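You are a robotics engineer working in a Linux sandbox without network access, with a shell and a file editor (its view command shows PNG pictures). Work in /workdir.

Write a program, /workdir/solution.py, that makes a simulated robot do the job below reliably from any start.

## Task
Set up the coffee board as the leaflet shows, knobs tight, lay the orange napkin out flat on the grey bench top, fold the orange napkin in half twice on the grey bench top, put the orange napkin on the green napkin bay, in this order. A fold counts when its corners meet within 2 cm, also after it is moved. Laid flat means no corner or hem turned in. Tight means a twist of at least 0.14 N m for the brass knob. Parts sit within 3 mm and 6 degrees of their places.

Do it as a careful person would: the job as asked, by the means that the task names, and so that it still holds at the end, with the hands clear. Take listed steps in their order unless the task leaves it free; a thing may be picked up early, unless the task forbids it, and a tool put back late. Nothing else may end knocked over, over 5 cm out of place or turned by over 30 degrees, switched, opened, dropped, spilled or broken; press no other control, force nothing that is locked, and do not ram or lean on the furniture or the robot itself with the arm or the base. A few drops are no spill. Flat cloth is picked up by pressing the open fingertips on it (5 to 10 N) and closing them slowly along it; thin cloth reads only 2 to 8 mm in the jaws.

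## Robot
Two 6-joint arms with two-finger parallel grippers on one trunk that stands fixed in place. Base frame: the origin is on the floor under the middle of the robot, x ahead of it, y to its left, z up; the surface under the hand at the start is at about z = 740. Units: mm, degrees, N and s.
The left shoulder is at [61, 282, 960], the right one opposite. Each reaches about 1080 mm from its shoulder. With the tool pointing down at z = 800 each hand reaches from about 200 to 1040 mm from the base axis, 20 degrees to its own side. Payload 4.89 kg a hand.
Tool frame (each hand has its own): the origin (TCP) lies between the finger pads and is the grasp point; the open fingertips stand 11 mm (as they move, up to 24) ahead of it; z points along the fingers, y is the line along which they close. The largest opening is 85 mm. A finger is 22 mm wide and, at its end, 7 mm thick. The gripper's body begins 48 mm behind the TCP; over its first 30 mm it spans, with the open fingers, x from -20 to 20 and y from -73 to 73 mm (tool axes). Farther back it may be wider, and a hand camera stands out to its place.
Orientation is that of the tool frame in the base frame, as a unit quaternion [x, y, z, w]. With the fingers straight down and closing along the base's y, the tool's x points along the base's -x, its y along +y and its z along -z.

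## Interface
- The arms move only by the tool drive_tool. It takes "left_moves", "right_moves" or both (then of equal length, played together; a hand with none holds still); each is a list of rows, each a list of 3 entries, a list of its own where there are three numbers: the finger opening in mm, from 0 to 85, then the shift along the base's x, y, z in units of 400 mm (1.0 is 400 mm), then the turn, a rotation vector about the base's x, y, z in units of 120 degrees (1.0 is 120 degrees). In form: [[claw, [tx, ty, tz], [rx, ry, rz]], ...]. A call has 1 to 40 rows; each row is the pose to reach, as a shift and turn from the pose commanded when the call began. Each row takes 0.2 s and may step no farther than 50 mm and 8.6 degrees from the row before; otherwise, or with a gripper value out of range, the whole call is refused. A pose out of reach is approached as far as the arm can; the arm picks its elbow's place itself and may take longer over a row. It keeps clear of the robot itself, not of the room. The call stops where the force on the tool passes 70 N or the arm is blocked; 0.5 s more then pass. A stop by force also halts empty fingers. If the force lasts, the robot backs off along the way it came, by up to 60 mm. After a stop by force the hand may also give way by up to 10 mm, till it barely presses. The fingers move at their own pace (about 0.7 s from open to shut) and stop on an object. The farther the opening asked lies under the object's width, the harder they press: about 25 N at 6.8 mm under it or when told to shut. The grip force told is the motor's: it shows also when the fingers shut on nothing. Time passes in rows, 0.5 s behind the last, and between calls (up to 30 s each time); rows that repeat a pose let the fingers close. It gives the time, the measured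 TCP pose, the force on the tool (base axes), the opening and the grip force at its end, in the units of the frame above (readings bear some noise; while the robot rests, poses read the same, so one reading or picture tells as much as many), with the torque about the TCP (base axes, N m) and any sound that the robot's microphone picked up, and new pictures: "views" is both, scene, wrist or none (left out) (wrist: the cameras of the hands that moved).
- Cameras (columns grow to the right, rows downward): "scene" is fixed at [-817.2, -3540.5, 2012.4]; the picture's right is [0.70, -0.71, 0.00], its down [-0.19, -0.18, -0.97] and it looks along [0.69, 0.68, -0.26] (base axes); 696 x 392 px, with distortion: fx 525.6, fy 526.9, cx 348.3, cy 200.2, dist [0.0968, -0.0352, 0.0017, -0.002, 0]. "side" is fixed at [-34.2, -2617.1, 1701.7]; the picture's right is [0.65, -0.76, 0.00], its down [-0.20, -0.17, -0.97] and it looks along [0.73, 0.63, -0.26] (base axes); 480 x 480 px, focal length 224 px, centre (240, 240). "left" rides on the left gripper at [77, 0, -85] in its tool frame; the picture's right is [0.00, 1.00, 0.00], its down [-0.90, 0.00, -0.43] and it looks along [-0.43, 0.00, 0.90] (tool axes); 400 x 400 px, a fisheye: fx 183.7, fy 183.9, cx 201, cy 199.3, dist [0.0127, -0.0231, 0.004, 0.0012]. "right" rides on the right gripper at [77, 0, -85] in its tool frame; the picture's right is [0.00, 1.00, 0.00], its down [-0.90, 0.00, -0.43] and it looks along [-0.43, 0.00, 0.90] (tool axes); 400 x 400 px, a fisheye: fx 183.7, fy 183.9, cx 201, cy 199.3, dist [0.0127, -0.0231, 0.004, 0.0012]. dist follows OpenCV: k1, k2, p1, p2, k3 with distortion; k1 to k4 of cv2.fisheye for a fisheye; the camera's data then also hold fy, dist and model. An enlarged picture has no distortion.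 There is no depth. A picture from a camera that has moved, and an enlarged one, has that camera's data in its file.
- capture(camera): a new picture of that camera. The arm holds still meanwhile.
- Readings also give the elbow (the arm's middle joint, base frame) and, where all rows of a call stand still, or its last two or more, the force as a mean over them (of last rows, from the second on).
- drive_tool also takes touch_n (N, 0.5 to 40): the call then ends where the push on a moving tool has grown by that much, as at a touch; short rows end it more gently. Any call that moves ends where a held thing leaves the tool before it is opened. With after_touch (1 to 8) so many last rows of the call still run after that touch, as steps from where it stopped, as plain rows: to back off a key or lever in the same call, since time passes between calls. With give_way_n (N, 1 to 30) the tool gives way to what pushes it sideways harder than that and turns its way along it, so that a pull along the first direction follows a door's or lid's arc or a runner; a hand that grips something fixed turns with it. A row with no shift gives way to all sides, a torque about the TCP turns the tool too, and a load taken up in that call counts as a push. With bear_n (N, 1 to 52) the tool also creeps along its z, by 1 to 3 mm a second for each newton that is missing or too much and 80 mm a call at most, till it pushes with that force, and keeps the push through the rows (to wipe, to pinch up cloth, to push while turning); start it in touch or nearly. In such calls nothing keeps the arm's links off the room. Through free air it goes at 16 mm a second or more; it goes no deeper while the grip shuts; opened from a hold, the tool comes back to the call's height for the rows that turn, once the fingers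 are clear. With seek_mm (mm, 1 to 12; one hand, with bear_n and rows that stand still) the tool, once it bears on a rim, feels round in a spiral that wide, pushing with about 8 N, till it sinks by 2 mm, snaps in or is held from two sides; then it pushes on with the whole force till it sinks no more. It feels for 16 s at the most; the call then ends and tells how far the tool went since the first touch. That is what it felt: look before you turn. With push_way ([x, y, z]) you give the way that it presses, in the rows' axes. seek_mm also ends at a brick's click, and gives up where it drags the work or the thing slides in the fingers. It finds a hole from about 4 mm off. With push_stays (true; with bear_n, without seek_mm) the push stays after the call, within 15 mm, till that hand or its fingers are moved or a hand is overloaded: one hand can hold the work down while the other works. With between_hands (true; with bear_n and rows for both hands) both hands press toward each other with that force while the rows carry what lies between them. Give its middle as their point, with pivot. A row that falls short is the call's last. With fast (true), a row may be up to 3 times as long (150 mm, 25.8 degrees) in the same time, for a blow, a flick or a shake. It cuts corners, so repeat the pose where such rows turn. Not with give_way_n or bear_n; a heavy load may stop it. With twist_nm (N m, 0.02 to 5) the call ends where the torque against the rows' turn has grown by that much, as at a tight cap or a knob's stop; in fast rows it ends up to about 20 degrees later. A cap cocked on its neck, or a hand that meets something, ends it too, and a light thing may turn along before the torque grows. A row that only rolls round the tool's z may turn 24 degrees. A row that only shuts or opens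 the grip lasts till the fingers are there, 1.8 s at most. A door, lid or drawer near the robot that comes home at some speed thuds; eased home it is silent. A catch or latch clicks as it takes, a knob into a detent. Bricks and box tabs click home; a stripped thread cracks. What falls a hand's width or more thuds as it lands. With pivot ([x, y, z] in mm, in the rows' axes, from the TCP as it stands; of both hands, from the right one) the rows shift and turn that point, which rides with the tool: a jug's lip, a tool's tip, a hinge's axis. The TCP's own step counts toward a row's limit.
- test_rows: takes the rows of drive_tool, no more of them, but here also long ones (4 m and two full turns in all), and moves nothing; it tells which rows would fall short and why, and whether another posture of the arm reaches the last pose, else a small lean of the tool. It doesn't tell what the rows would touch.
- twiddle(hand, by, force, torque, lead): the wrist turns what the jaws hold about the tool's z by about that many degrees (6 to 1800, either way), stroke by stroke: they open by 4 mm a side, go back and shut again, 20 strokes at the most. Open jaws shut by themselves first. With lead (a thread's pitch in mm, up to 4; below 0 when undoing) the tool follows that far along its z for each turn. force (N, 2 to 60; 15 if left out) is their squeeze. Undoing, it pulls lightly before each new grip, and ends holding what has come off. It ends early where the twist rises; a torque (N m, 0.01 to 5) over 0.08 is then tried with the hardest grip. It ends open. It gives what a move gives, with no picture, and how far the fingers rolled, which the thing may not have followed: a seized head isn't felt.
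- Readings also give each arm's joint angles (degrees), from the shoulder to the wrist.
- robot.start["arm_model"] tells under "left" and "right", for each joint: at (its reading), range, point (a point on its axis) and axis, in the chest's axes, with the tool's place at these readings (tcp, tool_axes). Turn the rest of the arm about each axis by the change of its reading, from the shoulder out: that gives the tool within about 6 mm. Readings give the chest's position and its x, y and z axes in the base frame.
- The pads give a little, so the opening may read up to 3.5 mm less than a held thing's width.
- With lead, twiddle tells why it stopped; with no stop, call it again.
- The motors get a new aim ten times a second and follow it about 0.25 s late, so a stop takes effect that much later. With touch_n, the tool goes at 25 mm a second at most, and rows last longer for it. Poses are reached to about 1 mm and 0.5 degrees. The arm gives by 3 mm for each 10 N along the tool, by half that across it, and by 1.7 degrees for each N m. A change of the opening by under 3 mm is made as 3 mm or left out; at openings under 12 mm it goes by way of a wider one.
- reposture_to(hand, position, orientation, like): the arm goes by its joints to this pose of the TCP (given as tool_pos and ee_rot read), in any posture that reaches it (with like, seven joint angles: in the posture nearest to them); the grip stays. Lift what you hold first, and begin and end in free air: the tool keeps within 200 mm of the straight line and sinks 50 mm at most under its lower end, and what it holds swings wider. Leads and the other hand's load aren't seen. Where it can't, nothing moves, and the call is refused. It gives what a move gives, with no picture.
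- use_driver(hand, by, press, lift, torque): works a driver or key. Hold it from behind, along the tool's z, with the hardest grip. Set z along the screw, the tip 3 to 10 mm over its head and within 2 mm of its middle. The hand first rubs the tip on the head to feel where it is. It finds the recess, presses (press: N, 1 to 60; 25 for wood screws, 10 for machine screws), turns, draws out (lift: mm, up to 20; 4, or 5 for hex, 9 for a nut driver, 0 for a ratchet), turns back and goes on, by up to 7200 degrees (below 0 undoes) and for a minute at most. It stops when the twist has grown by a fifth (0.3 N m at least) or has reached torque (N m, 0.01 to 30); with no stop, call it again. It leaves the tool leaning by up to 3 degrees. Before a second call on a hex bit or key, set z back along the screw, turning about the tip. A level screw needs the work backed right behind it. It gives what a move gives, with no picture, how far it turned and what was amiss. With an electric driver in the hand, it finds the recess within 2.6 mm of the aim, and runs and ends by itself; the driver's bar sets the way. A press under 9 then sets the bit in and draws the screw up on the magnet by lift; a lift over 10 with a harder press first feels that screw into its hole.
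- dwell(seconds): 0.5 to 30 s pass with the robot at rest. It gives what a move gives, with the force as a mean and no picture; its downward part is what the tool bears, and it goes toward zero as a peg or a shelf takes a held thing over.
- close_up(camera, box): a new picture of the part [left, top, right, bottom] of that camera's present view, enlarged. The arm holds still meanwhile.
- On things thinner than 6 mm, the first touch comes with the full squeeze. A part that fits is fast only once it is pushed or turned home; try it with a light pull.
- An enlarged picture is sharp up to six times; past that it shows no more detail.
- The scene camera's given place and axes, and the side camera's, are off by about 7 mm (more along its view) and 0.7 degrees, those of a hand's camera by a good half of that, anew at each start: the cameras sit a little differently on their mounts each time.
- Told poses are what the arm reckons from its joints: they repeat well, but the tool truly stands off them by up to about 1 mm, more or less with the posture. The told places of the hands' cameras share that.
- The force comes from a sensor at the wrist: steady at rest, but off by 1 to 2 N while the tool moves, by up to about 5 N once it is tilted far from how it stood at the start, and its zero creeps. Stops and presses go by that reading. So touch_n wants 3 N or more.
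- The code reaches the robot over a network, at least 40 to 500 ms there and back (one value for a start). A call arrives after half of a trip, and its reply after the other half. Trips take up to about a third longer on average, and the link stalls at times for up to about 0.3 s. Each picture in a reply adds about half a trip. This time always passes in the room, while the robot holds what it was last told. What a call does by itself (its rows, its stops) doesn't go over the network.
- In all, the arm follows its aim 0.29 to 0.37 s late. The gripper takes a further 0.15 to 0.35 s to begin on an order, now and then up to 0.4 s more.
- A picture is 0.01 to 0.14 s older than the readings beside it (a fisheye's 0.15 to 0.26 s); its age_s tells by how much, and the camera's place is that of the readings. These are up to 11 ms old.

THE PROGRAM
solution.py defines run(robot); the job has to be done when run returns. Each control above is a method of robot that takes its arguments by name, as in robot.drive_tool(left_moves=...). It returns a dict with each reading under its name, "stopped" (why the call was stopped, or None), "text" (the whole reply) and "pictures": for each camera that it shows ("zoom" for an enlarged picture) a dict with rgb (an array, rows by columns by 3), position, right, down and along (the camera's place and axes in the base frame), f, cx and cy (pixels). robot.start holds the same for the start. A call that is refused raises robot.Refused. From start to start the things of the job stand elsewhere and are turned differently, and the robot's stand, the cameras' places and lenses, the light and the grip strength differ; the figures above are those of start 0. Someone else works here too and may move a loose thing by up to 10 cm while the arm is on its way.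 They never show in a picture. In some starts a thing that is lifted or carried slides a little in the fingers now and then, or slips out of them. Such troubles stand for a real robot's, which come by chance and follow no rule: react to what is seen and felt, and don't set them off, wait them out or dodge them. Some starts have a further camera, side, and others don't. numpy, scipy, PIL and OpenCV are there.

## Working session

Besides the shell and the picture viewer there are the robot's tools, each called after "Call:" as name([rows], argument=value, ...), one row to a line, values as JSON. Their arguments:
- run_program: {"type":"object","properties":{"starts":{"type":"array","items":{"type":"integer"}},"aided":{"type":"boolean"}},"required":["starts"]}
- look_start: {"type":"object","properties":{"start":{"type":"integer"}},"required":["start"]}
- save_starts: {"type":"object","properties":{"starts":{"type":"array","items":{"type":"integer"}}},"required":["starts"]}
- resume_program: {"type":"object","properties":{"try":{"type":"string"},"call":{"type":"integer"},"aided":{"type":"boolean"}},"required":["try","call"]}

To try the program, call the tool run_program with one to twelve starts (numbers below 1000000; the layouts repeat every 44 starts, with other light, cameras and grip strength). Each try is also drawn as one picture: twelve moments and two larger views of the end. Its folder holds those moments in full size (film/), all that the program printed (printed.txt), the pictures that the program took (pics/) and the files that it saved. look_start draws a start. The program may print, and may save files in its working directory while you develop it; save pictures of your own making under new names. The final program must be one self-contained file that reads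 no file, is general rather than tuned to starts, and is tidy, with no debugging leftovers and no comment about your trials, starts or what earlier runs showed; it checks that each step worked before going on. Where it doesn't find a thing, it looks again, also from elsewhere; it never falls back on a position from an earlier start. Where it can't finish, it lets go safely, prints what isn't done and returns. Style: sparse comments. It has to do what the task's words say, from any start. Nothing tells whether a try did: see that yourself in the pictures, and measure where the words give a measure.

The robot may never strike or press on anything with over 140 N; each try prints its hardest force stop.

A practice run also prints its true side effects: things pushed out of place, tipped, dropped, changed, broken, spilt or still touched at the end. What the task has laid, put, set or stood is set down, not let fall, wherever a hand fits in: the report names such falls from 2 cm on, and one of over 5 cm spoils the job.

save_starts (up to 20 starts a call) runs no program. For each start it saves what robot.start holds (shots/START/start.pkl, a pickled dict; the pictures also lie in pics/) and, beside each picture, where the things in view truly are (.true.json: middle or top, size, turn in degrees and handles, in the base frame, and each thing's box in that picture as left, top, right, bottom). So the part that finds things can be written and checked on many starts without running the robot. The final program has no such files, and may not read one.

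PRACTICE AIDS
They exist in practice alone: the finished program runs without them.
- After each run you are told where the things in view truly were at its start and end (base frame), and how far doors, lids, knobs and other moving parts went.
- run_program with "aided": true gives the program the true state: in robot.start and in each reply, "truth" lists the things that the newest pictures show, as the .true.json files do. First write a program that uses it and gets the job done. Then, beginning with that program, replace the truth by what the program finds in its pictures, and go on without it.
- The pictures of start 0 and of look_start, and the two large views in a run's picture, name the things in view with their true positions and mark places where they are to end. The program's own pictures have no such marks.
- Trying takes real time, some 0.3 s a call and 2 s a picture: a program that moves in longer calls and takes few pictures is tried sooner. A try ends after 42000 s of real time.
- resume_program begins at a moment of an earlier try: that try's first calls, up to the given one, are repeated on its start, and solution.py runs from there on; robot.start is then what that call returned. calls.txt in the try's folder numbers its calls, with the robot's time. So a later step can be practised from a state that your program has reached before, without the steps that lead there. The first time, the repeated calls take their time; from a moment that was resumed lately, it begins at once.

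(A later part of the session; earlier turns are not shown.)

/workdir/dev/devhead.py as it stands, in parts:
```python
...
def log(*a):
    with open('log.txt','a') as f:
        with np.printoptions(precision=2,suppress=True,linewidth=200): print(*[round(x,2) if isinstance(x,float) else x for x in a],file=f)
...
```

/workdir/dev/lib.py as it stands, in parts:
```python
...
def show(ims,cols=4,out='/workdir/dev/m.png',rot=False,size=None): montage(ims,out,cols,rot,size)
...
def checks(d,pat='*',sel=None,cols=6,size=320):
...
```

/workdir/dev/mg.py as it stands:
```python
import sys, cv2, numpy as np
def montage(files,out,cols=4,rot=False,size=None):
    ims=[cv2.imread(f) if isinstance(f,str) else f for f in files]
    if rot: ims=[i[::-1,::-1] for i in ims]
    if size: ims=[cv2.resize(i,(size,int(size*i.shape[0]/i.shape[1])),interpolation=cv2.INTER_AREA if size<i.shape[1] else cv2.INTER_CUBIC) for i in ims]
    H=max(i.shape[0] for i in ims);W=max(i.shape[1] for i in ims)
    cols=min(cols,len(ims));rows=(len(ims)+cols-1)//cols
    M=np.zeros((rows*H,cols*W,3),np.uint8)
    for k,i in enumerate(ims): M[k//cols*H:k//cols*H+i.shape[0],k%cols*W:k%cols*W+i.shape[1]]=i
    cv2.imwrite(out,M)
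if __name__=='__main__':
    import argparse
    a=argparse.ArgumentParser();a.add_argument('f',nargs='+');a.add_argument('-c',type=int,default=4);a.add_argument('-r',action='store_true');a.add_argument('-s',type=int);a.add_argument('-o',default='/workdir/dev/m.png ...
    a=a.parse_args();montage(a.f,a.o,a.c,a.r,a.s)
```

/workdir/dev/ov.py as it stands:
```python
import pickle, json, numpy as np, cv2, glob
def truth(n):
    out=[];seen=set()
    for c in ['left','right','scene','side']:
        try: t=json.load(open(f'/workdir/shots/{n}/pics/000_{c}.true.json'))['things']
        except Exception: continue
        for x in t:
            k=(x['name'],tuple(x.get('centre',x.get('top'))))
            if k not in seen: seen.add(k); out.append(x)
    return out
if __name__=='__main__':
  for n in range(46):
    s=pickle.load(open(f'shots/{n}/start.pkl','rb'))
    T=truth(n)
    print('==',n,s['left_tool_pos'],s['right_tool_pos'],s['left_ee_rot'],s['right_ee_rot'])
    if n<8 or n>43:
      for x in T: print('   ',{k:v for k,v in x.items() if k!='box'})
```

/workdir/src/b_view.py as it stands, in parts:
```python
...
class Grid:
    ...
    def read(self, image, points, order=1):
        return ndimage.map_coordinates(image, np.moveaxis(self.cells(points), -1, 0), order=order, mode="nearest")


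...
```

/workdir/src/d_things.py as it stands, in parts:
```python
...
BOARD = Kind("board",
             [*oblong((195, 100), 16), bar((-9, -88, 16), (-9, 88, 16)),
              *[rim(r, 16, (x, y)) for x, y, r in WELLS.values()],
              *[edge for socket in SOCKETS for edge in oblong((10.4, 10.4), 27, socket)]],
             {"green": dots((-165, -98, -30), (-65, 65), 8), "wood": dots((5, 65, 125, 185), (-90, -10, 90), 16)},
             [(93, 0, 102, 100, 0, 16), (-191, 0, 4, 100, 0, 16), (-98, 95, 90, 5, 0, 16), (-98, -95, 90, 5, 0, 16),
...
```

Call:
run_program(starts=[0,15,1,2,4,5,6,7], aided=true)

```text
start 0: the program ran to its end; ended at 840 s after 294 calls; force stops 0; side effects: none; picture: runs/016_start0/film.png
truly, at the start (base frame, mm): coffee board middle [759.0, 265.0, 753.0], turned -93.0 degrees; stand bridge middle [826.0, -71.0, 745.0], turned -98.0 degrees; coffee dripper middle [536.0, 181.0, 771.0], turned 98.0 degrees; stand post middle [753.0, -211.0, 811.0], turned -98.0 degrees; stand post middle [744.0, -266.0, 811.0], turned -98.0 degrees; mesh filter middle [588.0, 301.0, 762.0], turned -90.0 degrees; enamel mug middle [656.0, 616.0, 770.0], turned 142.0 degrees; sugar pot middle [586.0, 404.0, 760.0], turned -62.0 degrees; milk pot middle [557.0, 95.0, 767.0], turned 105.0 degrees; small water glass middle [548.0, 21.0, 771.0], turned 79.0 degrees; sugar pot lid middle [559.0, 484.0, 752.0], turned -28.0 degrees; brass knob middle [649.0, -250.0, 748.0], turned -103.0 degrees; brass knob middle [765.0, -371.0, 748.0], turned -37.0 degrees; orange napkin middle [670.0, -99.0, 757.0], its own corners [[773.0, -19.0, 746.0], [762.0, -67.0, 742.0], [583.0, -179.0, 741.0], [547.0, -65.0, 741.0]], 35%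 lying open; grey bench top top [830.0, 50.0, 740.0], turned -90.0 degrees; green napkin bay top [764.0, 363.0, 748.0], turned -93.0 degrees
truly, at the end (base frame, mm): coffee board middle [759.0, 265.0, 753.0], turned -93.0 degrees; stand bridge middle [802.0, 170.0, 863.0], turned -92.0 degrees; coffee dripper middle [802.0, 170.0, 887.0], turned 80.0 degrees; stand post middle [805.0, 228.0, 813.0], turned 177.0 degrees; stand post middle [800.0, 113.0, 813.0], turned -95.0 degrees; mesh filter middle [803.0, 170.0, 898.0], turned 12.0 degrees; enamel mug middle [791.0, 171.0, 778.0], turned -92.0 degrees; sugar pot middle [586.0, 404.0, 760.0], turned -62.0 degrees; milk pot middle [557.0, 95.0, 767.0], turned 105.0 degrees; small water glass middle [548.0, 21.0, 771.0], turned 79.0 degrees; sugar pot lid middle [559.0, 484.0, 752.0], turned -28.0 degrees; brass knob middle [800.0, 113.0, 876.0], turned -34.0 degrees; brass knob middle [805.0, 228.0, 876.0], turned -78.0 degrees; orange napkin middle [670.0, -99.0, 757.0], its own corners [[773.0, -19.0, 746.0], [762.0, -67.0, 742.0], [583.0, -179.0, 741.0], [547.0, -65.0, 741.0]], 35% lying open; grey bench top top [830.0, 50.0, 740.0], turned -90.0 degrees; green napkin bay top [764.0, 363.0, 748.0], turned -93.0 degrees

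start 15: the program ran to its end; ended at 869 s after 306 calls; force stops 0; side effects: none; picture: runs/016_start15/film.png
truly, at the start (base frame, mm): coffee board middle [766.0, 414.0, 753.0], turned -90.0 degrees; stand bridge middle [789.0, 120.0, 745.0], turned -77.0 degrees; coffee dripper middle [567.0, 402.0, 771.0], turned -37.0 degrees; stand post middle [869.0, -22.0, 811.0], turned -101.0 degrees; stand post middle [858.0, -77.0, 811.0], turned -101.0 degrees; mesh filter middle [704.0, 812.0, 762.0], turned -7.0 degrees; enamel mug middle [554.0, 517.0, 770.0], turned 115.0 degrees; sugar pot middle [595.0, 643.0, 760.0], turned -115.0 degrees; milk pot middle [563.0, 210.0, 767.0], turned -90.0 degrees; small water glass middle [528.0, 145.0, 771.0], turned 153.0 degrees; sugar pot lid middle [610.0, 806.0, 752.0], turned -33.0 degrees; brass knob middle [791.0, -84.0, 748.0], turned -161.0 degrees; brass knob middle [969.0, -79.0, 748.0], turned 8.0 degrees; orange napkin middle [617.0, 22.0, 755.0], its own corners [[697.0, 132.0, 741.0], [711.0, 57.0, 745.0], [524.0, -33.0, 741.0], [579.0, 49.0, 766.0]], 28% lying open; grey bench top top [830.0, 250.0, 740.0], turned -90.0 degrees; green napkin bay top [765.0, 512.0, 748.0], turned -90.0 degrees
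truly, at the end (base frame, mm): coffee board middle [766.0, 414.0, 753.0], turned -90.0 degrees; stand bridge middle [814.0, 322.0, 863.0], turned -90.0 degrees; coffee dripper middle [814.0, 321.0, 887.0], turned -37.0 degrees; stand post middle [814.0, 379.0, 813.0], turned 178.0 degrees; stand post middle [814.0, 264.0, 813.0], turned -92.0 degrees; mesh filter middle [814.0, 322.0, 898.0], turned -37.0 degrees; enamel mug middle [803.0, 321.0, 778.0], turned -89.0 degrees; sugar pot middle [708.0, 382.0, 768.0], turned -153.0 degrees; milk pot middle [708.0, 317.0, 775.0], turned -104.0 degrees; small water glass middle [709.0, 255.0, 779.0], turned -113.0 degrees; sugar pot lid middle [708.0, 382.0, 793.0], turned -99.0 degrees; brass knob middle [814.0, 379.0, 876.0], turned 164.0 degrees; brass knob middle [814.0, 264.0, 876.0], turned -29.0 degrees; orange napkin middle [617.0, 22.0, 755.0], its own corners [[697.0, 132.0, 741.0], [711.0, 57.0, 745.0], [524.0, -33.0, 741.0], [579.0, 49.0, 766.0]], 28% lying open; grey bench top top [830.0, 250.0, 740.0], turned -90.0 degrees; green napkin bay top [765.0, 512.0, 748.0], turned -90.0 degrees

start 1: the program ran to its end; ended at 863 s after 303 calls; force stops 0; side effects: none; picture: runs/016_start1/film.png
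truly, at the start (base frame, mm): coffee board middle [694.0, 332.0, 753.0], turned -86.0 degrees; stand bridge middle [686.0, -286.0, 745.0], turned 19.0 degrees; coffee dripper middle [508.0, 247.0, 771.0], turned -100.0 degrees; stand post middle [770.0, -87.0, 811.0], turned -104.0 degrees; stand post middle [757.0, -141.0, 811.0], turned -104.0 degrees; mesh filter middle [500.0, 352.0, 762.0], turned -102.0 degrees; enamel mug middle [515.0, 486.0, 770.0], turned -109.0 degrees; sugar pot middle [495.0, 624.0, 760.0], turned 174.0 degrees; milk pot middle [525.0, 135.0, 767.0], turned 3.0 degrees; small water glass middle [756.0, 55.0, 771.0], turned 32.0 degrees; sugar pot lid middle [685.0, 621.0, 752.0], turned 83.0 degrees; brass knob middle [822.0, -199.0, 748.0], turned 177.0 degrees; brass knob middle [948.0, 24.0, 748.0], turned -148.0 degrees; orange napkin middle [600.0, -52.0, 753.0], its own corners [[681.0, 57.0, 741.0], [687.0, -26.0, 741.0], [493.0, -102.0, 761.0], [592.0, -58.0, 750.0]], 31% lying open; grey bench top top [780.0, 150.0, 740.0], turned -90.0 degrees; green napkin bay top [687.0, 430.0, 748.0], turned -86.0 degrees
truly, at the end (base frame, mm): coffee board middle [694.0, 332.0, 753.0], turned -86.0 degrees; stand bridge middle [748.0, 243.0, 863.0], turned -86.0 degrees; coffee dripper middle [748.0, 243.0, 887.0], turned -37.0 degrees; stand post middle [744.0, 301.0, 813.0], turned -178.0 degrees; stand post middle [752.0, 186.0, 813.0], turned -88.0 degrees; mesh filter middle [748.0, 243.0, 898.0], turned -158.0 degrees; enamel mug middle [737.0, 242.0, 778.0], turned -86.0 degrees; sugar pot middle [638.0, 297.0, 768.0], turned 133.0 degrees; milk pot middle [641.0, 233.0, 775.0], turned 52.0 degrees; small water glass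 middle [646.0, 171.0, 779.0], turned 96.0 degrees; sugar pot lid middle [638.0, 297.0, 793.0], turned 11.0 degrees; brass knob middle [752.0, 186.0, 876.0], turned -169.0 degrees; brass knob middle [744.0, 301.0, 876.0], turned 116.0 degrees; orange napkin middle [600.0, -52.0, 753.0], its own corners [[681.0, 57.0, 741.0], [687.0, -26.0, 741.0], [493.0, -102.0, 761.0], [592.0, -58.0, 750.0]], 31% lying open; grey bench top top [780.0, 150.0, 740.0], turned -90.0 degrees; green napkin bay top [687.0, 430.0, 748.0], turned -86.0 degrees

start 2: the program ran to its end; ended at 1154 s after 369 calls; force stops 0; side effects: none; picture: runs/016_start2/film.png
truly, at the start (base frame, mm): coffee board middle [751.0, 244.0, 753.0], turned -91.0 degrees; stand bridge middle [781.0, -54.0, 745.0], turned -85.0 degrees; coffee dripper middle [538.0, 166.0, 771.0], turned -2.0 degrees; stand post middle [896.0, -115.0, 811.0], turned -72.0 degrees; stand post middle [913.0, -168.0, 811.0], turned -72.0 degrees; mesh filter middle [556.0, 301.0, 762.0], turned -71.0 degrees; enamel mug middle [505.0, 440.0, 770.0], turned -179.0 degrees; sugar pot middle [627.0, 604.0, 760.0], turned -12.0 degrees; milk pot middle [550.0, 41.0, 767.0], turned -128.0 degrees; small water glass middle [682.0, 2.0, 771.0], turned -163.0 degrees; sugar pot lid middle [684.0, 507.0, 752.0], turned -91.0 degrees; brass knob middle [770.0, -278.0, 748.0], turned 0.0 degrees; brass knob middle [903.0, -239.0, 748.0], turned 147.0 degrees; orange napkin middle [630.0, -192.0, 752.0], its own corners [[714.0, -84.0, 741.0], [718.0, -156.0, 741.0], [535.0, -264.0, 741.0], [540.0, -187.0, 777.0]], 35% lying open; grey bench top top [830.0, 50.0, 740.0], turned -90.0 degrees; green napkin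 bay top [752.0, 342.0, 748.0], turned -91.0 degrees
truly, at the end (base frame, mm): coffee board middle [751.0, 242.0, 753.0], turned -91.0 degrees; stand bridge middle [798.0, 148.0, 863.0], turned 90.0 degrees; coffee dripper middle [798.0, 149.0, 887.0], turned -3.0 degrees; stand post middle [799.0, 206.0, 813.0], turned -1.0 degrees; stand post middle [797.0, 92.0, 813.0], turned -92.0 degrees; mesh filter middle [799.0, 149.0, 898.0], turned -147.0 degrees; enamel mug middle [787.0, 149.0, 778.0], turned -90.0 degrees; sugar pot middle [693.0, 211.0, 768.0], turned -43.0 degrees; milk pot middle [691.0, 147.0, 775.0], turned -84.0 degrees; small water glass middle [691.0, 85.0, 779.0], turned -112.0 degrees; sugar pot lid middle [693.0, 211.0, 793.0], turned -167.0 degrees; brass knob middle [799.0, 206.0, 876.0], turned 8.0 degrees; brass knob middle [797.0, 92.0, 876.0], turned 69.0 degrees; orange napkin middle [630.0, -192.0, 752.0], its own corners [[714.0, -84.0, 741.0], [718.0, -156.0, 741.0], [535.0, -264.0, 741.0], [540.0, -187.0, 777.0]], 35% lying open; grey bench top top [830.0, 50.0, 740.0], turned -90.0 degrees; green napkin bay top [753.0, 340.0, 748.0], turned -91.0 degrees

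start 4: the program ran to its end; ended at 233 s after 132 calls; force stops 0; side effects: none; picture: runs/016_start4/film.png
truly, at the start (base frame, mm): coffee board middle [783.0, 249.0, 753.0], turned -91.0 degrees; stand bridge middle [996.0, -164.0, 745.0], turned -122.0 degrees; coffee dripper middle [587.0, 173.0, 771.0], turned -68.0 degrees; stand post middle [851.0, -134.0, 811.0], turned -101.0 degrees; stand post middle [840.0, -189.0, 811.0], turned -101.0 degrees; mesh filter middle [602.0, 284.0, 762.0], turned -82.0 degrees; enamel mug middle [586.0, 404.0, 770.0], turned -83.0 degrees; sugar pot middle [675.0, 514.0, 760.0], turned -28.0 degrees; milk pot middle [632.0, 5.0, 767.0], turned 163.0 degrees; small water glass middle [773.0, -2.0, 771.0], turned -2.0 degrees; sugar pot lid middle [594.0, 523.0, 752.0], turned 93.0 degrees; brass knob middle [895.0, -344.0, 748.0], turned -97.0 degrees; brass knob middle [787.0, -297.0, 748.0], turned -77.0 degrees; orange napkin middle [665.0, -188.0, 756.0], its own corners [[741.0, -88.0, 741.0], [744.0, -143.0, 743.0], [599.0, -270.0, 741.0], [623.0, -195.0, 741.0]], 32% lying open; grey bench top top [880.0, 50.0, 740.0], turned -90.0 degrees; green napkin bay top [784.0, 347.0, 748.0], turned -91.0 degrees
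truly, at the end (base frame, mm): coffee board middle [783.0, 249.0, 753.0], turned -91.0 degrees; stand bridge middle [996.0, -164.0, 745.0], turned -122.0 degrees; coffee dripper middle [587.0, 173.0, 771.0], turned -68.0 degrees; stand post middle [831.0, 213.0, 813.0], turned 179.0 degrees; stand post middle [829.0, 98.0, 813.0], turned -91.0 degrees; mesh filter middle [602.0, 284.0, 762.0], turned -82.0 degrees; enamel mug middle [820.0, 156.0, 778.0], turned -91.0 degrees; sugar pot middle [675.0, 514.0, 760.0], turned -28.0 degrees; milk pot middle [632.0, 5.0, 767.0], turned 163.0 degrees; small water glass middle [773.0, -2.0, 771.0], turned -2.0 degrees; sugar pot lid middle [594.0, 523.0, 752.0], turned 93.0 degrees; brass knob middle [895.0, -344.0, 748.0], turned -97.0 degrees; brass knob middle [787.0, -297.0, 748.0], turned -77.0 degrees; orange napkin middle [665.0, -188.0, 756.0], its own corners [[741.0, -88.0, 741.0], [744.0, -143.0, 743.0], [599.0, -270.0, 741.0], [623.0, -195.0, 741.0]], 32% lying open; grey bench top top [880.0, 50.0, 740.0], turned -90.0 degrees; green napkin bay top [784.0, 347.0, 748.0], turned -91.0 degrees

start 5: the program ran to its end; ended at 680 s after 236 calls; force stops 0; side effects: cof nut0 is still touched; picture: runs/016_start5/film.png
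truly, at the start (base frame, mm): coffee board middle [752.0, 283.0, 753.0], turned -92.0 degrees; stand bridge middle [804.0, -8.0, 745.0], turned -81.0 degrees; coffee dripper middle [578.0, 182.0, 771.0], turned 33.0 degrees; stand post middle [787.0, -184.0, 811.0], turned -124.0 degrees; stand post middle [756.0, -230.0, 811.0], turned -124.0 degrees; mesh filter middle [574.0, 314.0, 762.0], turned -91.0 degrees; enamel mug middle [663.0, 652.0, 770.0], turned 26.0 degrees; sugar pot middle [598.0, 462.0, 760.0], turned -53.0 degrees; milk pot middle [542.0, 87.0, 767.0], turned -68.0 degrees; small water glass middle [515.0, -66.0, 771.0], turned 98.0 degrees; sugar pot lid middle [783.0, 535.0, 752.0], turned -90.0 degrees; brass knob middle [867.0, -286.0, 748.0], turned -103.0 degrees; brass knob middle [887.0, -158.0, 748.0], turned 85.0 degrees; orange napkin middle [662.0, -117.0, 757.0], its own corners [[757.0, -33.0, 741.0], [750.0, -96.0, 743.0], [578.0, -177.0, 741.0], [554.0, -74.0, 741.0]], 35% lying open; grey bench top top [830.0, 100.0, 740.0], turned -90.0 degrees; green napkin bay top [754.0, 381.0, 748.0], turned -92.0 degrees
truly, at the end (base frame, mm): coffee board middle [752.0, 283.0, 753.0], turned -91.0 degrees; stand bridge middle [796.0, 193.0, 879.0], turned -89.0 degrees; coffee dripper middle [578.0, 182.0, 771.0], turned 33.0 degrees; stand post middle [797.0, 249.0, 827.0], turned 179.0 degrees; stand post middle [798.0, 134.0, 832.0], turned -85.0 degrees; mesh filter middle [574.0, 314.0, 762.0], turned -91.0 degrees; enamel mug middle [787.0, 190.0, 778.0], turned -93.0 degrees; sugar pot middle [598.0, 462.0, 760.0], turned -53.0 degrees; milk pot middle [542.0, 87.0, 767.0], turned -68.0 degrees; small water glass middle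 [515.0, -66.0, 771.0], turned 98.0 degrees; sugar pot lid middle [783.0, 535.0, 752.0], turned -90.0 degrees; brass knob middle [796.0, 135.0, 901.0], turned -54.0 degrees; brass knob middle [795.0, 252.0, 891.0], turned 56.0 degrees; orange napkin middle [662.0, -117.0, 757.0], its own corners [[757.0, -33.0, 741.0], [750.0, -96.0, 743.0], [578.0, -177.0, 741.0], [554.0, -74.0, 741.0]], 35% lying open; grey bench top top [830.0, 100.0, 740.0], turned -90.0 degrees; green napkin bay top [755.0, 381.0, 748.0], turned -91.0 degrees

start 6: the program ran to its end; ended at 159 s after 87 calls; force stops 0; side effects: none; picture: runs/016_start6/film.png
truly, at the start (base frame, mm): coffee board middle [744.0, 375.0, 753.0], turned -93.0 degrees; stand bridge middle [812.0, 68.0, 745.0], turned -104.0 degrees; coffee dripper middle [537.0, 273.0, 771.0], turned -93.0 degrees; stand post middle [832.0, -73.0, 811.0], turned -117.0 degrees; stand post middle [806.0, -123.0, 811.0], turned -117.0 degrees; mesh filter middle [572.0, 386.0, 762.0], turned -73.0 degrees; enamel mug middle [539.0, 499.0, 770.0], turned 86.0 degrees; sugar pot middle [665.0, 677.0, 760.0], turned 108.0 degrees; milk pot middle [569.0, 65.0, 767.0], turned -31.0 degrees; small water glass middle [556.0, 175.0, 771.0], turned 164.0 degrees; sugar pot lid middle [569.0, 613.0, 752.0], turned -174.0 degrees; brass knob middle [1004.0, -120.0, 748.0], turned 151.0 degrees; brass knob middle [891.0, -324.0, 748.0], turned 66.0 degrees; orange napkin middle [603.0, -75.0, 756.0], its own corners [[703.0, 23.0, 750.0], [687.0, -51.0, 741.0], [490.0, -122.0, 741.0], [569.0, -93.0, 749.0]], 27% lying open; grey bench top top [830.0, 150.0, 740.0], turned -90.0 degrees; green napkin bay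 top [748.0, 473.0, 748.0], turned -93.0 degrees
truly, at the end (base frame, mm): coffee board middle [744.0, 375.0, 753.0], turned -93.0 degrees; stand bridge middle [812.0, 68.0, 745.0], turned -104.0 degrees; coffee dripper middle [537.0, 273.0, 771.0], turned -93.0 degrees; stand post middle [832.0, -73.0, 811.0], turned -117.0 degrees; stand post middle [806.0, -123.0, 811.0], turned -117.0 degrees; mesh filter middle [572.0, 386.0, 762.0], turned -73.0 degrees; enamel mug middle [539.0, 499.0, 770.0], turned 86.0 degrees; sugar pot middle [665.0, 677.0, 760.0], turned 108.0 degrees; milk pot middle [569.0, 65.0, 767.0], turned -31.0 degrees; small water glass middle [556.0, 175.0, 771.0], turned 164.0 degrees; sugar pot lid middle [569.0, 613.0, 752.0], turned -174.0 degrees; brass knob middle [1004.0, -120.0, 748.0], turned 151.0 degrees; brass knob middle [891.0, -324.0, 748.0], turned 66.0 degrees; orange napkin middle [603.0, -75.0, 756.0], its own corners [[703.0, 23.0, 750.0], [687.0, -51.0, 741.0], [490.0, -122.0, 741.0], [569.0, -93.0, 749.0]], 27% lying open; grey bench top top [830.0, 150.0, 740.0], turned -90.0 degrees; green napkin bay top [748.0, 473.0, 748.0], turned -93.0 degrees

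start 7: the program ran to its end; ended at 1221 s after 507 calls; force stops 0; side effects: none; picture: runs/016_start7/film.png
truly, at the start (base frame, mm): coffee board middle [715.0, 449.0, 753.0], turned -91.0 degrees; stand bridge middle [758.0, 123.0, 745.0], turned 104.0 degrees; coffee dripper middle [477.0, 368.0, 771.0], turned 162.0 degrees; stand post middle [814.0, -12.0, 811.0], turned -88.0 degrees; stand post middle [816.0, -68.0, 811.0], turned -88.0 degrees; mesh filter middle [525.0, 484.0, 762.0], turned -9.0 degrees; enamel mug middle [529.0, 600.0, 770.0], turned -117.0 degrees; sugar pot middle [650.0, 734.0, 760.0], turned -152.0 degrees; milk pot middle [561.0, 196.0, 767.0], turned 151.0 degrees; small water glass middle [551.0, 269.0, 771.0], turned 158.0 degrees; sugar pot lid middle [500.0, 731.0, 752.0], turned 154.0 degrees; brass knob middle [820.0, -279.0, 748.0], turned -71.0 degrees; brass knob middle [757.0, -44.0, 748.0], turned -76.0 degrees; orange napkin middle [590.0, 62.0, 754.0], its own corners [[681.0, 166.0, 743.0], [679.0, 96.0, 741.0], [477.0, 5.0, 750.0], [578.0, 81.0, 783.0]], 31% lying open; grey bench top top [780.0, 250.0, 740.0], turned -90.0 degrees; green napkin bay top [717.0, 547.0, 748.0], turned -91.0 degrees
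truly, at the end (base frame, mm): coffee board middle [716.0, 456.0, 753.0], turned -91.0 degrees; stand bridge middle [762.0, 362.0, 863.0], turned -91.0 degrees; coffee dripper middle [761.0, 362.0, 887.0], turned 134.0 degrees; stand post middle [761.0, 305.0, 813.0], turned -94.0 degrees; mesh filter middle [762.0, 363.0, 898.0], turned 65.0 degrees; enamel mug middle [751.0, 363.0, 778.0], turned -93.0 degrees; sugar pot middle [656.0, 426.0, 768.0], turned 162.0 degrees; milk pot middle [655.0, 362.0, 775.0], turned -105.0 degrees; small water glass middle [654.0, 299.0, 779.0], turned -142.0 degrees; sugar pot lid middle [656.0, 426.0, 793.0], turned 78.0 degrees; brass knob middle [763.0, 420.0, 876.0], turned -86.0 degrees; brass knob middle [761.0, 305.0, 876.0], turned -104.0 degrees; orange napkin middle [590.0, 62.0, 754.0], its own corners [[681.0, 166.0, 743.0], [679.0, 96.0, 741.0], [477.0, 5.0, 750.0], [578.0, 81.0, 783.0]], 31% lying open; grey bench top top [780.0, 250.0, 740.0], turned -90.0 degrees; green napkin bay top [718.0, 554.0, 748.0], turned -91.0 degrees; post holder middle [815.0, -40.0, 752.0], turned -88.0 degrees
```

```bash
cd /workdir; cat > dev/sumb.sh <<'E'
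#!/bin/bash
for d in runs/$1_start*; do echo "== $d"; grep -h -E '^ trouble|^refind|^ seek|^BOARD|^holder|Lost|Trouble|Error|^missing \[.+\]|^front' $d/log.txt | cut -c1-${2:-170} | uniq -c | head -${3:-14}; done
E
chmod +x dev/sumb.sh; dev/sumb.sh 016
```

```text
== runs/016_start0
      1 missing ['sugar pot']
      1 front [np.float64(471.0), np.float64(471.0), np.float64(470.0), np.float64(471.0), np.float64(469.0), np.float64(470.0), np.float64(472.0), np.float64(471.0)] t 158.0
      1  seek 6.42 None [1.  2.3 6.3]
      1     raise Trouble(f"the {kind.name} was not found")
      1 <run_path>.Trouble: the sugar pot was not found
== runs/016_start1
      1 front [np.float64(421.0), np.float64(421.0), np.float64(421.0)] t 95.8
      1 BOARD DONE 842.7
      1 holder 50.0 [ 0.2 -0.8  0.2]
      1 holder lift [ 764.8 -113.6  778.7] [ 0.1 -0.2 -1.4] None
== runs/016_start15
      1 front [np.float64(471.0), np.float64(470.0), np.float64(471.0)] t 90.8
      1  seek 0.8 None [-6.2  3.   7.1]
      1  seek -1.13 None [ 0.3 -2.5  9.5]
      1 BOARD DONE 850.0
      1 holder 49.9 [-1.2 -0.7 -0.1]
      1 holder lift [863.  -49.5 777.5] [-0.9  0.  -2. ] None
== runs/016_start2
      1 front [np.float64(471.0), np.float64(470.0), np.float64(471.0)] t 144.2
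      1  seek 3.76 None [-0.4 -1.2  7.3]
      1  seek -2.4 None [2.4 1.4 7.3]
      1 BOARD DONE 1129.9
      1 holder 50.1 [ 0.8  1.6 -0.3]
      1 holder lift [ 904.5 -142.9  778.3] [ 0.2  1.1 -0.9] None
== runs/016_start4
      1 front [np.float64(522.0), np.float64(521.0), np.float64(522.0)] t 82.0
      1     raise Trouble(f"neither hand can get at the {kind.name}")
      1 <run_path>.Trouble: neither hand can get at the bridge
== runs/016_start5
      1 front [np.float64(472.0), np.float64(471.0), np.float64(471.0)] t 95.5
      1  seek 3.56 None [ 0.2 -0.3  7.1]
      1  seek 17.82 None [-0.2 -0.4  6.9]
      1  seek 18.09 None [0.1 0.5 6.7]
      1  seek 17.83 None [-0.3 -0.6  6.4]
      1     raise Lost(f"there is no bare spot for the {thing.kind.name}")
      1 <run_path>.Lost: there is no bare spot for the knob
== runs/016_start6
      1 front [np.float64(471.0), np.float64(471.0), np.float64(471.0)] t 157.7
      1     raise Trouble(f"neither hand can get at the {kind.name}")
      1 <run_path>.Trouble: neither hand can get at the post
== runs/016_start7
      1 missing ['leaflet']
      1 front [np.float64(421.0), np.float64(421.0), np.float64(421.0)] t 189.8
      1  seek 0.35 stopped in row 2 (left hand): it sank and bears again, or is held from two sides; the commanded pose is now the measured one [-0.1  0.9  1. ]
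      1  seek 9.46 None [-0.2 -0.9  8.3]
      1  seek 8.99 None [-0.3 -3.2  8.1]
      1  seek 1.94 stopped in row 2 (left hand): it sank and bears again, or is held from two sides; the commanded pose is now the measured one [1.7 0.7 1.7]
      1  seek 12.61 None [ 0.5 -1.5  8.9]
      1  seek 11.91 None [-0.8 -1.2  8.5]
      1  seek 10.61 None [-0.1 -2.9  8.7]
      1 BOARD DONE 1200.7
      1 holder 50.2 [-0.1  0.5 -0.2]
      1 holder lift [815.1 -38.7 777.9] [-0.2  0.4 -1.1] None
```

```bash
cd /workdir; for s in 5 7; do echo == $s; grep -v '^   check' runs/016_start$s/log.txt | grep -B4 -A3 'seek' | grep -v '^ board\|^ seen\|^ grip' | cut -c1-190 | head -48; done
```

```text
== 5
 held knob 21.6 slid 0 change [-0.06 -0.12 -0.22] [-0.25  1.08  0.  ] 0.81 [err [0.4, 0.2, 0.2] yaw -76.6 truetilt 2]
 down knob [0.3  0.1  3.84] [ 0.2  0.6 -0.5] False
 held knob 21.6 slid 0 change [ 0.1   0.17 -0.08] [-0.06  0.27 -0.  ] 0.92 [err [-0.2, -0.2, 1.0] yaw -77.4 truetilt 2]
 seek 3.56 None [ 0.2 -0.3  7.1]
 held knob 21.6 slid 0 change [-0.35 -0.15  0.01] [-0.33  1.4   0.  ] 0.81 [err [-0.1, 0.7, 0.4] yaw -77.4 truetilt 0]
 held knob 21.6 slid 0 change [-0.23 -0.02 -0.19] [-0.16  0.68 -0.  ] 0.75 [err [0.1, 0.8, 0.7] yaw -77.4 truetilt 2]
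 down knob [ 0.06 -0.17 18.34] [0.5 0.6 0.2] False
 held knob 21.6 slid -2 change [0.01 0.06 2.17] [-0.    0.01 -0.  ] 0.76 [err [0.8, 1.0, 0.2] yaw -81.7 truetilt 2]
 seek 17.82 None [-0.2 -0.4  6.9]
 held knob 21.6 slid 0 change [-0.01  0.    0.02] [-0.04  0.14  0.  ] 0.76 [err [0.8, 0.1, 0.1] yaw -81.8 truetilt 2]
 held knob 21.6 slid 0 change [-0.01 -0.04 -0.1 ] [-0.05  0.21 -0.  ] 0.77 [err [0.2, 0.0, 0.9] yaw -81.4 truetilt 2]
 down knob [ 0.71 -0.61 18.47] [0.7 0.3 0.5] False
 held knob 21.6 slid -1 change [-0.12 -0.04  1.42] [-0.07  0.27 -0.  ] 0.77 [err [0.4, 0.1, 0.5] yaw -82.8 truetilt 2]
 seek 18.09 None [0.1 0.5 6.7]
 held knob 21.6 slid 0 change [-0.18 -0.24  0.05] [-0.01  0.05  0.  ] 0.71 [err [0.6, 0.3, 0.5] yaw -82.4 truetilt 2]
 held knob 21.6 slid 0 change [0.05 0.18 0.23] [-0.04  0.17 -0.  ] 0.75 [err [0.9, 0.7, 0.8] yaw -82.4 truetilt 2]
 down knob [ 0.29 -0.03 18.39] [0.9 0.3 0. ] False
 held knob 21.6 slid -1 change [-0.02  0.15  1.04] [-0.06  0.26 -0.  ] 0.77 [err [0.2, 0.2, 0.2] yaw -83.0 truetilt 2]
 seek 17.83 None [-0.3 -0.6  6.4]
TROUBLE Traceback (most recent call last):
  File "solution.py", line 1323, in run
    set_up_board(sc)
== 7
 held post 14.1 slid 2 change [-0.91 -0.08  0.04] [ 0.02  0.61 -0.  ] 0.7 [err [-1.1, 0.3, 0.3] yaw 0.7 truetilt 0]
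 down post [-0.38 -0.52 17.34] [-0.4  0.6  1.7] False
 held post 14.1 slid 0 change [0.03 0.16 0.31] [ 0.    0.06 -0.  ] 0.55 [err [-0.8, 0.4, 0.4] yaw 0.8 truetilt 1]
 seek 0.35 stopped in row 2 (left hand): it sank and bears again, or is held from two sides; the commanded pose is now the measured one [-0.1  0.9  1. ]
 after post [-1.41 -0.24  0.  ] -0.09 [err [0.6, 0.7, 0.0] yaw -0.5 truetilt 0]
route post left [1.78 0.  ] [-1.48  0.  ]  [759.63 298.73 748.  ]
--
 held dripper 70.3 slid 0 change [-0.56  0.51 -0.02] [0.02 0.69 0.  ] 0.57 [err [-0.3, -1.6, 4.1] yaw 16.0 truetilt 3]
 down dripper [-0.29  0.16 12.61] [-0.1  0.7  0.9] False
 held dripper 69.9 slid 0 change [ 1.23 -0.46 -0.95] [-0.   -0.43 -0.  ] 0.42 [err [0.3, -2.3, 3.0] yaw 15.2 truetilt 5]
 seek 9.46 None [-0.2 -0.9  8.3]
 held dripper 69.9 slid 0 change [-0.37  0.07  0.74] [-0.   -0.14  0.  ] 0.46 [err [-0.5, -3.4, 3.9] yaw 15.3 truetilt 5]
 held dripper 69.9 slid -1 change [ 1.07 -0.08  1.02] [-0.03 -0.98  0.  ] 0.5 [err [0.7, -3.2, 4.9] yaw 15.7 truetilt 5]
 down dripper [ 0.77 -0.14 11.42] [-0.1 -0.2  1.3] False
 held dripper 69.5 slid -2 change [1.16 0.44 0.46] [-0.01 -0.8   0.  ] 0.37 [err [2.5, -3.6, 4.5] yaw 14.9 truetilt 7]
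 seek 8.99 None [-0.3 -3.2  8.1]
 held dripper 69.5 slid -1 change [0.54 0.26 0.25] [-0.02 -0.54 -0.  ] 0.42 [err [1.7, -3.3, 4.7] yaw 15.2 truetilt 8]
 held dripper 69.5 slid 0 change [ 0.44 -0.07  0.  ] [-0.02 -0.6   0.  ] 0.42 [err [2.4, -3.5, 4.8] yaw 15.7 truetilt 9]
 down dripper [ 0.1  -0.    9.32] [0.1 0.8 1.7] False
 held dripper 69.2 slid 1 change [ 0.3   0.17 -1.28] [ 0.01  0.3  -0.  ] 0.33 [err [5.6, -4.5, 3.4] yaw 16.0 truetilt 13]
 seek 1.94 stopped in row 2 (left hand): it sank and bears again, or is held from two sides; the commanded pose is now the measured one [1.7 0.7 1.7]
 after dripper [1.82 4.41 0.  ] 0.0 [err [-1.9, -3.8, 0.5] yaw -40.5 truetilt 0]
 after dripper [1.42 3.98 0.  ] 0.0 [err [-1.9, -3.8, 0.5] yaw -40.5 truetilt 0]
 after dripper [1.98 4.04 0.  ] 0.0 [err [-1.9, -3.8, 0.5] yaw -40.5 truetilt 0]
--
 held dripper 70.3 slid 0 change [-0.16  0.06 -0.26] [ 0.01  0.18 -0.  ] 0.59 [err [-0.7, -0.8, 3.1] yaw -44.6 truetilt 3]
 down dripper [-0.34  0.36 12.58] [0.  0.1 0.7] False
 held dripper 69.9 slid -2 change [ 0.88 -0.3   1.93] [-0.01 -1.11 -0.  ] 0.5 [err [-0.3, -2.8, 6.1] yaw -44.2 truetilt 5]
 seek 12.61 None [ 0.5 -1.5  8.9]
 held dripper 69.9 slid 0 change [-0.08 -0.    0.12] [ 0.  0. -0.] 0.56 [err [-0.6, -2.3, 5.7] yaw -44.2 truetilt 4]
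 held dripper 69.9 slid -1 change [ 0.17 -0.05  0.96] [-0.01 -0.51 -0.  ] 0.57 [err [-0.5, -3.0, 7.2] yaw -44.3 truetilt 5]
 down dripper [ 0.72  0.1  13.68] [-0.4  0.8  0.8] False
 held dripper 69.9 slid -2 change [ 0.8  -0.16 -0.17] [-0.  -0.1  0. ] 0.46 [err [0.5, -2.7, 5.4] yaw -44.6 truetilt 5]
 seek 11.91 None [-0.8 -1.2  8.5]
 held dripper 69.9 slid 1 change [ 0.24 -0.    0.18] [-0.01 -0.35 -0.  ] 0.48 [err [-0.0, -3.0, 6.1] yaw -44.7 truetilt 6]
 held dripper 69.9 slid -1 change [ 0.1   0.22 -0.56] [0.01 0.41 0.  ] 0.5 [err [0.0, -3.2, 4.9] yaw -45.1 truetilt 6]
 down dripper [ 0.86  0.33 11.42] [-0.3  0.1  0.6] False
 held dripper 69.5 slid -2 change [ 1.07 -0.41  1.5 ] [-0.01 -0.9   0.  ] 0.37 [err [1.3, -4.5, 7.1] yaw -44.6 truetilt 8]
 seek 10.61 None [-0.1 -2.9  8.7]
 held dripper 69.5 slid 0 change [-0.09 -0.07  0.42] [-0.   -0.21 -0.  ] 0.37 [err [0.4, -4.4, 7.7] yaw -44.6 truetilt 8]
 held dripper 69.5 slid 0 change [ 0.74  0.07 -0.43] [-0.01 -0.53  0.  ] 0.37 [err [0.7, -4.4, 6.8] yaw -45.0 truetilt 8]
```

```bash
cd /workdir; for s in 0 2 15; do echo == $s; grep -v '^   check' runs/016_start$s/log.txt | grep -B4 -A3 'seek' | grep -v '^ seen\|^ grip' | cut -c1-190 | head -24; done; grep 'check sugar' runs/016_start0/log.txt | head; grep 'check leaf' runs/016_start7/log.txt | head -5
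```

```text
== 0
 board [ 0.32 -0.09 -0.08] 0.02 0.04 0.9
 held post 14.0 slid 1 change [ 2.06 -0.2   0.8 ] [-0.06 -1.15  0.  ] 0.72 [err [2.0, -0.3, 9.7] yaw -0.0 truetilt 0]
 down post [ 2.23 -0.39  9.68] [0.1 0.3 0.5] False
 held post 14.0 slid -1 change [1.78 0.28 1.24] [-0.04 -0.89  0.01] 0.71 [err [3.8, -0.7, 6.4] yaw -0.2 truetilt 0]
 seek 6.42 None [1.  2.3 6.3]
 held post 14.0 slid 8 change [-3.68  0.07 -7.83] [ 0.12  1.77 -0.  ] 0.86 [err [-3.2, -0.5, 0.7] yaw 0.2 truetilt 2]
 board [ 0.57 -0.32  0.09] 0.07 0.03 0.9
 down post [-0.19  0.25  0.73] [0.3 0.1 0.3] True
== 2
 board [-0.23 -0.19  0.04] -0.01 0.07 0.76
 held knob 21.6 slid -1 change [-0.05  0.09  0.59] [0.03 1.17 0.  ] 0.8 [err [-0.7, -0.3, 0.5] yaw 32.3 truetilt 1]
 down knob [-0.31  0.22  4.15] [-0.7 -0.9  1.2] False
 held knob 21.6 slid 0 change [-0.21 -0.26 -0.19] [0.02 0.53 0.  ] 0.89 [err [-0.9, -0.0, 0.2] yaw 31.7 truetilt 1]
 seek 3.76 None [-0.4 -1.2  7.3]
 held knob 21.6 slid 0 change [ 0.13 -0.05 -0.19] [0.   0.27 0.  ] 0.88 [err [0.1, -0.1, 1.1] yaw 32.3 truetilt 2]
 board [-0.2  -0.34  0.02] -0.02 0.07 0.74
 down knob [-0.27  0.36 -0.33] [-0.2 -0.7  1. ] True
--
 board [ 0.57 -0.47 -0.  ] -0.19 0.06 0.38
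 held glass 41.2 slid 0 change [ 0.28 -0.19 -0.15] [-0.09  0.06  0.  ] 0.76 [err [0.7, 0.3, -0.2] yaw -17.1 truetilt 1]
 down glass [-0.08 -0.16  3.79] [-0.5 -0.7  1. ] False
 held glass 41.2 slid -1 change [0.47 1.48 1.29] [ 0.93 -0.53 -0.  ] 0.52 [err [1.8, 1.7, -2.4] yaw -20.8 truetilt 1]
 seek -2.4 None [2.4 1.4 7.3]
 after glass [ 1.3  -2.99  0.  ] 0.0 [err [-1.3, 2.7, 0.0] yaw 20.9 truetilt 0]
 after glass [ 1.49 -2.61  0.  ] 0.0 [err [-1.3, 2.7, 0.0] yaw 20.9 truetilt 0]
 after glass [ 0.96 -2.86  0.  ] 0.0 [err [-1.3, 2.7, 0.0] yaw 20.9 truetilt 0]
== 15
 board [ 1.4  -0.49  0.05] -0.2 0.08 0.39
 held glass 41.3 slid 0 change [ 0.23  0.19 -0.25] [ 0.17 -0.1   0.  ] 0.76 [err [0.2, 0.2, -0.7] yaw 26.8 truetilt 0]
 down glass [ 0.26 -0.23  3.29] [-0.3 -0.4  1.1] False
 held glass 41.3 slid -2 change [-1.84 -3.42  2.01] [-2.82  1.55  0.03] 0.77 [err [-1.3, -1.0, 1.8] yaw 24.4 truetilt 3]
 seek 0.8 None [-6.2  3.   7.1]
 after glass [ 0.51 -0.63  0.  ] 0.0 [err [0.1, 0.7, 0.0] yaw 23.6 truetilt 0]
route lid left [0. 0.] [-74.44   0.  ]  [708.16 381.73 781.7 ]
--
 board [ 0.83 -1.03  0.03] -0.39 0.05 0.57
 held lid 13.7 slid 0 change [0.01 0.17 0.76] [-0.15 -0.04  0.  ] 0.78 [err [0.0, -0.7, 1.0] yaw 32.6 truetilt 1]
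 down lid [0.23 0.24 6.27] [-0.7 -0.2  1.5] False
 held lid 13.7 slid -2 change [-0.   -0.38  1.21] [-0.39 -0.1  -0.  ] 0.83 [err [0.5, -1.1, -0.4] yaw 23.5 truetilt 0]
 seek -1.13 None [ 0.3 -2.5  9.5]
 after lid [ 0.11 -0.21  0.  ] 0.0 [err [0.2, -0.3, 0.7] yaw 9.6 truetilt 0]
BOARD DONE 850.0
holder 49.9 [-1.2 -0.7 -0.1]
   check sugar pot [427.25 110.95 740.  ] 0.0 0.15 0.75
   check sugar pot [554.93  90.2  740.  ] 0.0 0.39 0.56
   check sugar pot [534.45 221.8  740.  ] 0.0 0.15 0.5
   check sugar pot [420.7  296.24 740.  ] 0.0 0.16 0.79
   check sugar pot [582.77 366.03 740.  ] 0.0 0.22 0.99
   check sugar pot [556.49 101.88 740.  ] 0.0 0.35 0.67
   check sugar pot [552.87  85.24 740.  ] 0.0 0.5 0.23
   check sugar pot [909.46 680.37 740.  ] 0.0 0.08 0.77
   check sugar pot [1000.34  638.58  740.  ] 0.0 0.11 0.07
   check sugar pot [528.56 213.15 740.  ] 0.0 0.18 0.75
   check leaflet [909.2  104.63 740.  ] -79.7 0.64 0.37
   check leaflet [601.37 459.15 740.  ] -104.9 0.11 0.6
   check leaflet [918.02 111.49 740.  ] -80.1 0.52 0.43
   check leaflet [917.77 286.28 740.  ] -79.1 0.25 0.5
   check leaflet [594.59 499.77 740.  ] -110.0 0.16 0.42
```

```bash
cd /workdir; grep -v '^   check' runs/016_start7/log.txt | grep -A5 'route dripper' | head -7 | cut -c1-170; for s in 2 15; do grep -A3 'route glass' runs/016_start$s/log.txt | grep -v check | head -3| cut -c1-150; done; grep -v '^   check' runs/016_start5/log.txt | grep -A30 'route bridge' | grep -v 'seen\|board\|grip' | cut -c1-170|head -20; grep seek_mm runs/016_start{5,2,15}/trace.txt | cut -c1-400 | sed 's/{.*}//' | head -8;  cat > dev/t1.py <<'E'
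exec(open('/workdir/dev/lib.py').read())
ims=checks('runs/016_start5','held_knob')[-13:-9]+checks('runs/016_start7','held_dripper')[:2]+checks('runs/016_start7','dripper')[1:3]+checks('runs/016_start2','held_glass')[:2]+checks('runs/016_start2','board')[-3:-1]
show(ims,4,size=380)
E
python3 dev/t1.py
```

```text
route dripper left [30.  0.] [-1.48  0.  ]  [761.11 356.21 856.5 ]
 seen dripper [477.17 368.64 740.  ] moved [ 0.42 -0.32  0.  ] [err [0.2, 0.6, 0.0] yaw 18.0 truetilt 0]
 gripped dripper 70.7 [0.43 0.06 0.18] [0.  0.5 0.8] 17.9
 held dripper 70.3 slid 3 change [ 0.47 -0.15 -0.38] [-0.03 -1.1   0.  ] 0.63 [err [1.1, -2.0, 3.9] yaw 16.0 truetilt 3]
 board [-0.36 -0.02  0.23] 0.12 0.01 0.7
 held dripper 70.3 slid 0 change [-0.56  0.51 -0.02] [0.02 0.69 0.  ] 0.57 [err [-0.3, -1.6, 4.1] yaw 16.0 truetilt 3]
--
route glass left [15.  0.] [58.9  0. ]  [689.7   86.74 748.  ]
 seen glass [682.01   1.86 740.  ] moved [0.23 0.09 0.  ] [err [0.0, -0.1, 0.0] yaw -17.0 truetilt 0]
 gripped glass 41.2 [ 0.49 -0.16  0.14] [ 0.1 -0.9  1. ] 20.3
route glass left [-30.   0.] [60.56  0.  ]  [708.14 255.68 748.  ]
 seen glass [528.11 144.66 740.  ] moved [0.12 0.14 0.  ] [err [0.1, -0.3, 0.0] yaw 27.0 truetilt 0]
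 gripped glass 41.3 [ 0.39  0.64 -0.06] [ 0.3 -0.4  0.5] 43.4
route bridge left [98.6  0. ] [88.49  0.  ]  [797.41 189.67 858.  ]
 held bridge 68.0 slid 0 change [-0.3   0.31 -0.72] [ 0.28 -0.01  0.  ] 0.75 [err [0.0, 0.1, -0.7] yaw -0.3 truetilt 0]
 down bridge [ 0.44  0.1  -0.52] [ 0.1  0.6 -0.4] True
 after bridge [ 0.51 -0.19  0.  ] 0.02 [err [-0.6, 0.7, 0.0] yaw -0.5 truetilt 0]
route knob right [15.  0.] [-46.51   0.  ] relay [611.  20. 740.]
 held knob 21.6 slid 1 change [-0.39  0.2  -0.18] [ 0.73  0.7  -0.  ] 0.81 [err [-0.4, -0.3, 0.1] yaw -85.2 truetilt 1]
 down knob [ 0.36  0.19 -0.08] [0.3 0.4 0.5] True
route knob left [-46.13   0.  ] [-1.51  0.  ]  [798.92 247.15 874.4 ]
 held knob 21.6 slid -1 change [0.47 0.33 0.05] [ 0.02  1.17 -0.  ] 0.8 [err [-0.0, 0.0, -0.4] yaw -85.4 truetilt 0]
 down knob [ 0.59  0.22 -0.44] [0.5 0.6 0.2] True
 twiddle None 1050.0 [796.3 247.7 899.4] None
 twiddle None 900.0 [798.7 248.  897.3] None
 twiddle the twist at the wrist rose to the torque asked for 233.0 [799. 248. 897.] None
 after knob [-0.47 -0.03  0.  ] 0.0 [err [-0.1, 0.2, 0.0] yaw 32.5 truetilt 0]
route knob right [-30.   0.] [-46.51   0.  ] relay [611.  20. 740.]
 held knob 21.6 slid 0 change [ 0.08 -0.14  0.04] [0.14 0.13 0.  ] 0.75 [err [0.1, -0.0, -0.1] yaw -77.1 truetilt 0]
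 down knob [ 0.32 -0.06  0.14] [-0.3  0.4 -0.9] True
route knob left [-46.61   0.  ] [13.49  0.  ]  [795.9  132.19 874.4 ]
 held knob 21.6 slid -2 change [0.52 0.33 0.53] [-0.28  1.14  0.  ] 0.81 [err [0.6, 0.1, 0.7] yaw -77.2 truetilt 1]
runs/016_start5/trace.txt:211 t=606.4 rt=741 drive_tool  left [797.5, 132.4, 905.7] w=21.6 F=[0.2, -0.3, 7.1]  ['the left tool went since the first touch: [2.1, 1.0, -0.1]', 'head pan, tilt: [8.2, 48.3]']
runs/016_start5/trace.txt:219 t=630.9 rt=791 drive_tool  left [795.8, 132.3, 917.9] w=21.6 F=[-0.2, -0.4, 6.9]  ['the left tool went since the first touch: [1.5, 1.3, -2.3]', 'head pan, tilt: [8.2, 48.3]']
runs/016_start5/trace.txt:227 t=655.2 rt=842 drive_tool  left [796.2, 130.6, 916.8] w=21.6 F=[0.1, 0.5, 6.7]  ['the left tool went since the first touch: [0.1, 1.0, -1.5]', 'head pan, tilt: [8.2, 48.3]']
runs/016_start5/trace.txt:235 t=679.7 rt=892 drive_tool  left [794.0, 134.5, 915.2] w=21.6 F=[-0.3, -0.6, 6.4]  ['the left tool went since the first touch: [1.4, 1.7, -1.5]', 'head pan, tilt: [8.2, 48.3]']
runs/016_start2/trace.txt:233 t=692.1 rt=800 drive_tool  left [797.5, 94.4, 905.2] w=21.6 F=[-0.4, -1.2, 7.3]  ['the left tool went since the first touch: [1.7, 1.4, 0.0]', 'head pan, tilt: [3.3, 44.5]']
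runs/016_start2/trace.txt:320 t=1047.1 rt=1293 drive_tool  left [691.1, 83.0, 802.9] w=41.2 F=[2.4, 1.4, 7.3]  ['the left tool went since the first touch: [1.8, -3.3, -7.6]', 'head pan, tilt: [3.3, 44.5]']
runs/016_start15/trace.txt:275 t=803.4 rt=1069 drive_tool  left [710.6, 257.2, 806.0] w=41.3 F=[-6.2, 3.0, 7.1]  ['the left tool went since the first touch: [2.0, 2.6, -4.1]']
runs/016_start15/trace.txt:293 t=845.2 rt=1157 drive_tool  left [708.6, 381.6, 816.6] w=13.7 F=[0.3, -2.5, 9.5]  ['the left tool went since the first touch: [-0.4, -0.6, -2.2]']
```

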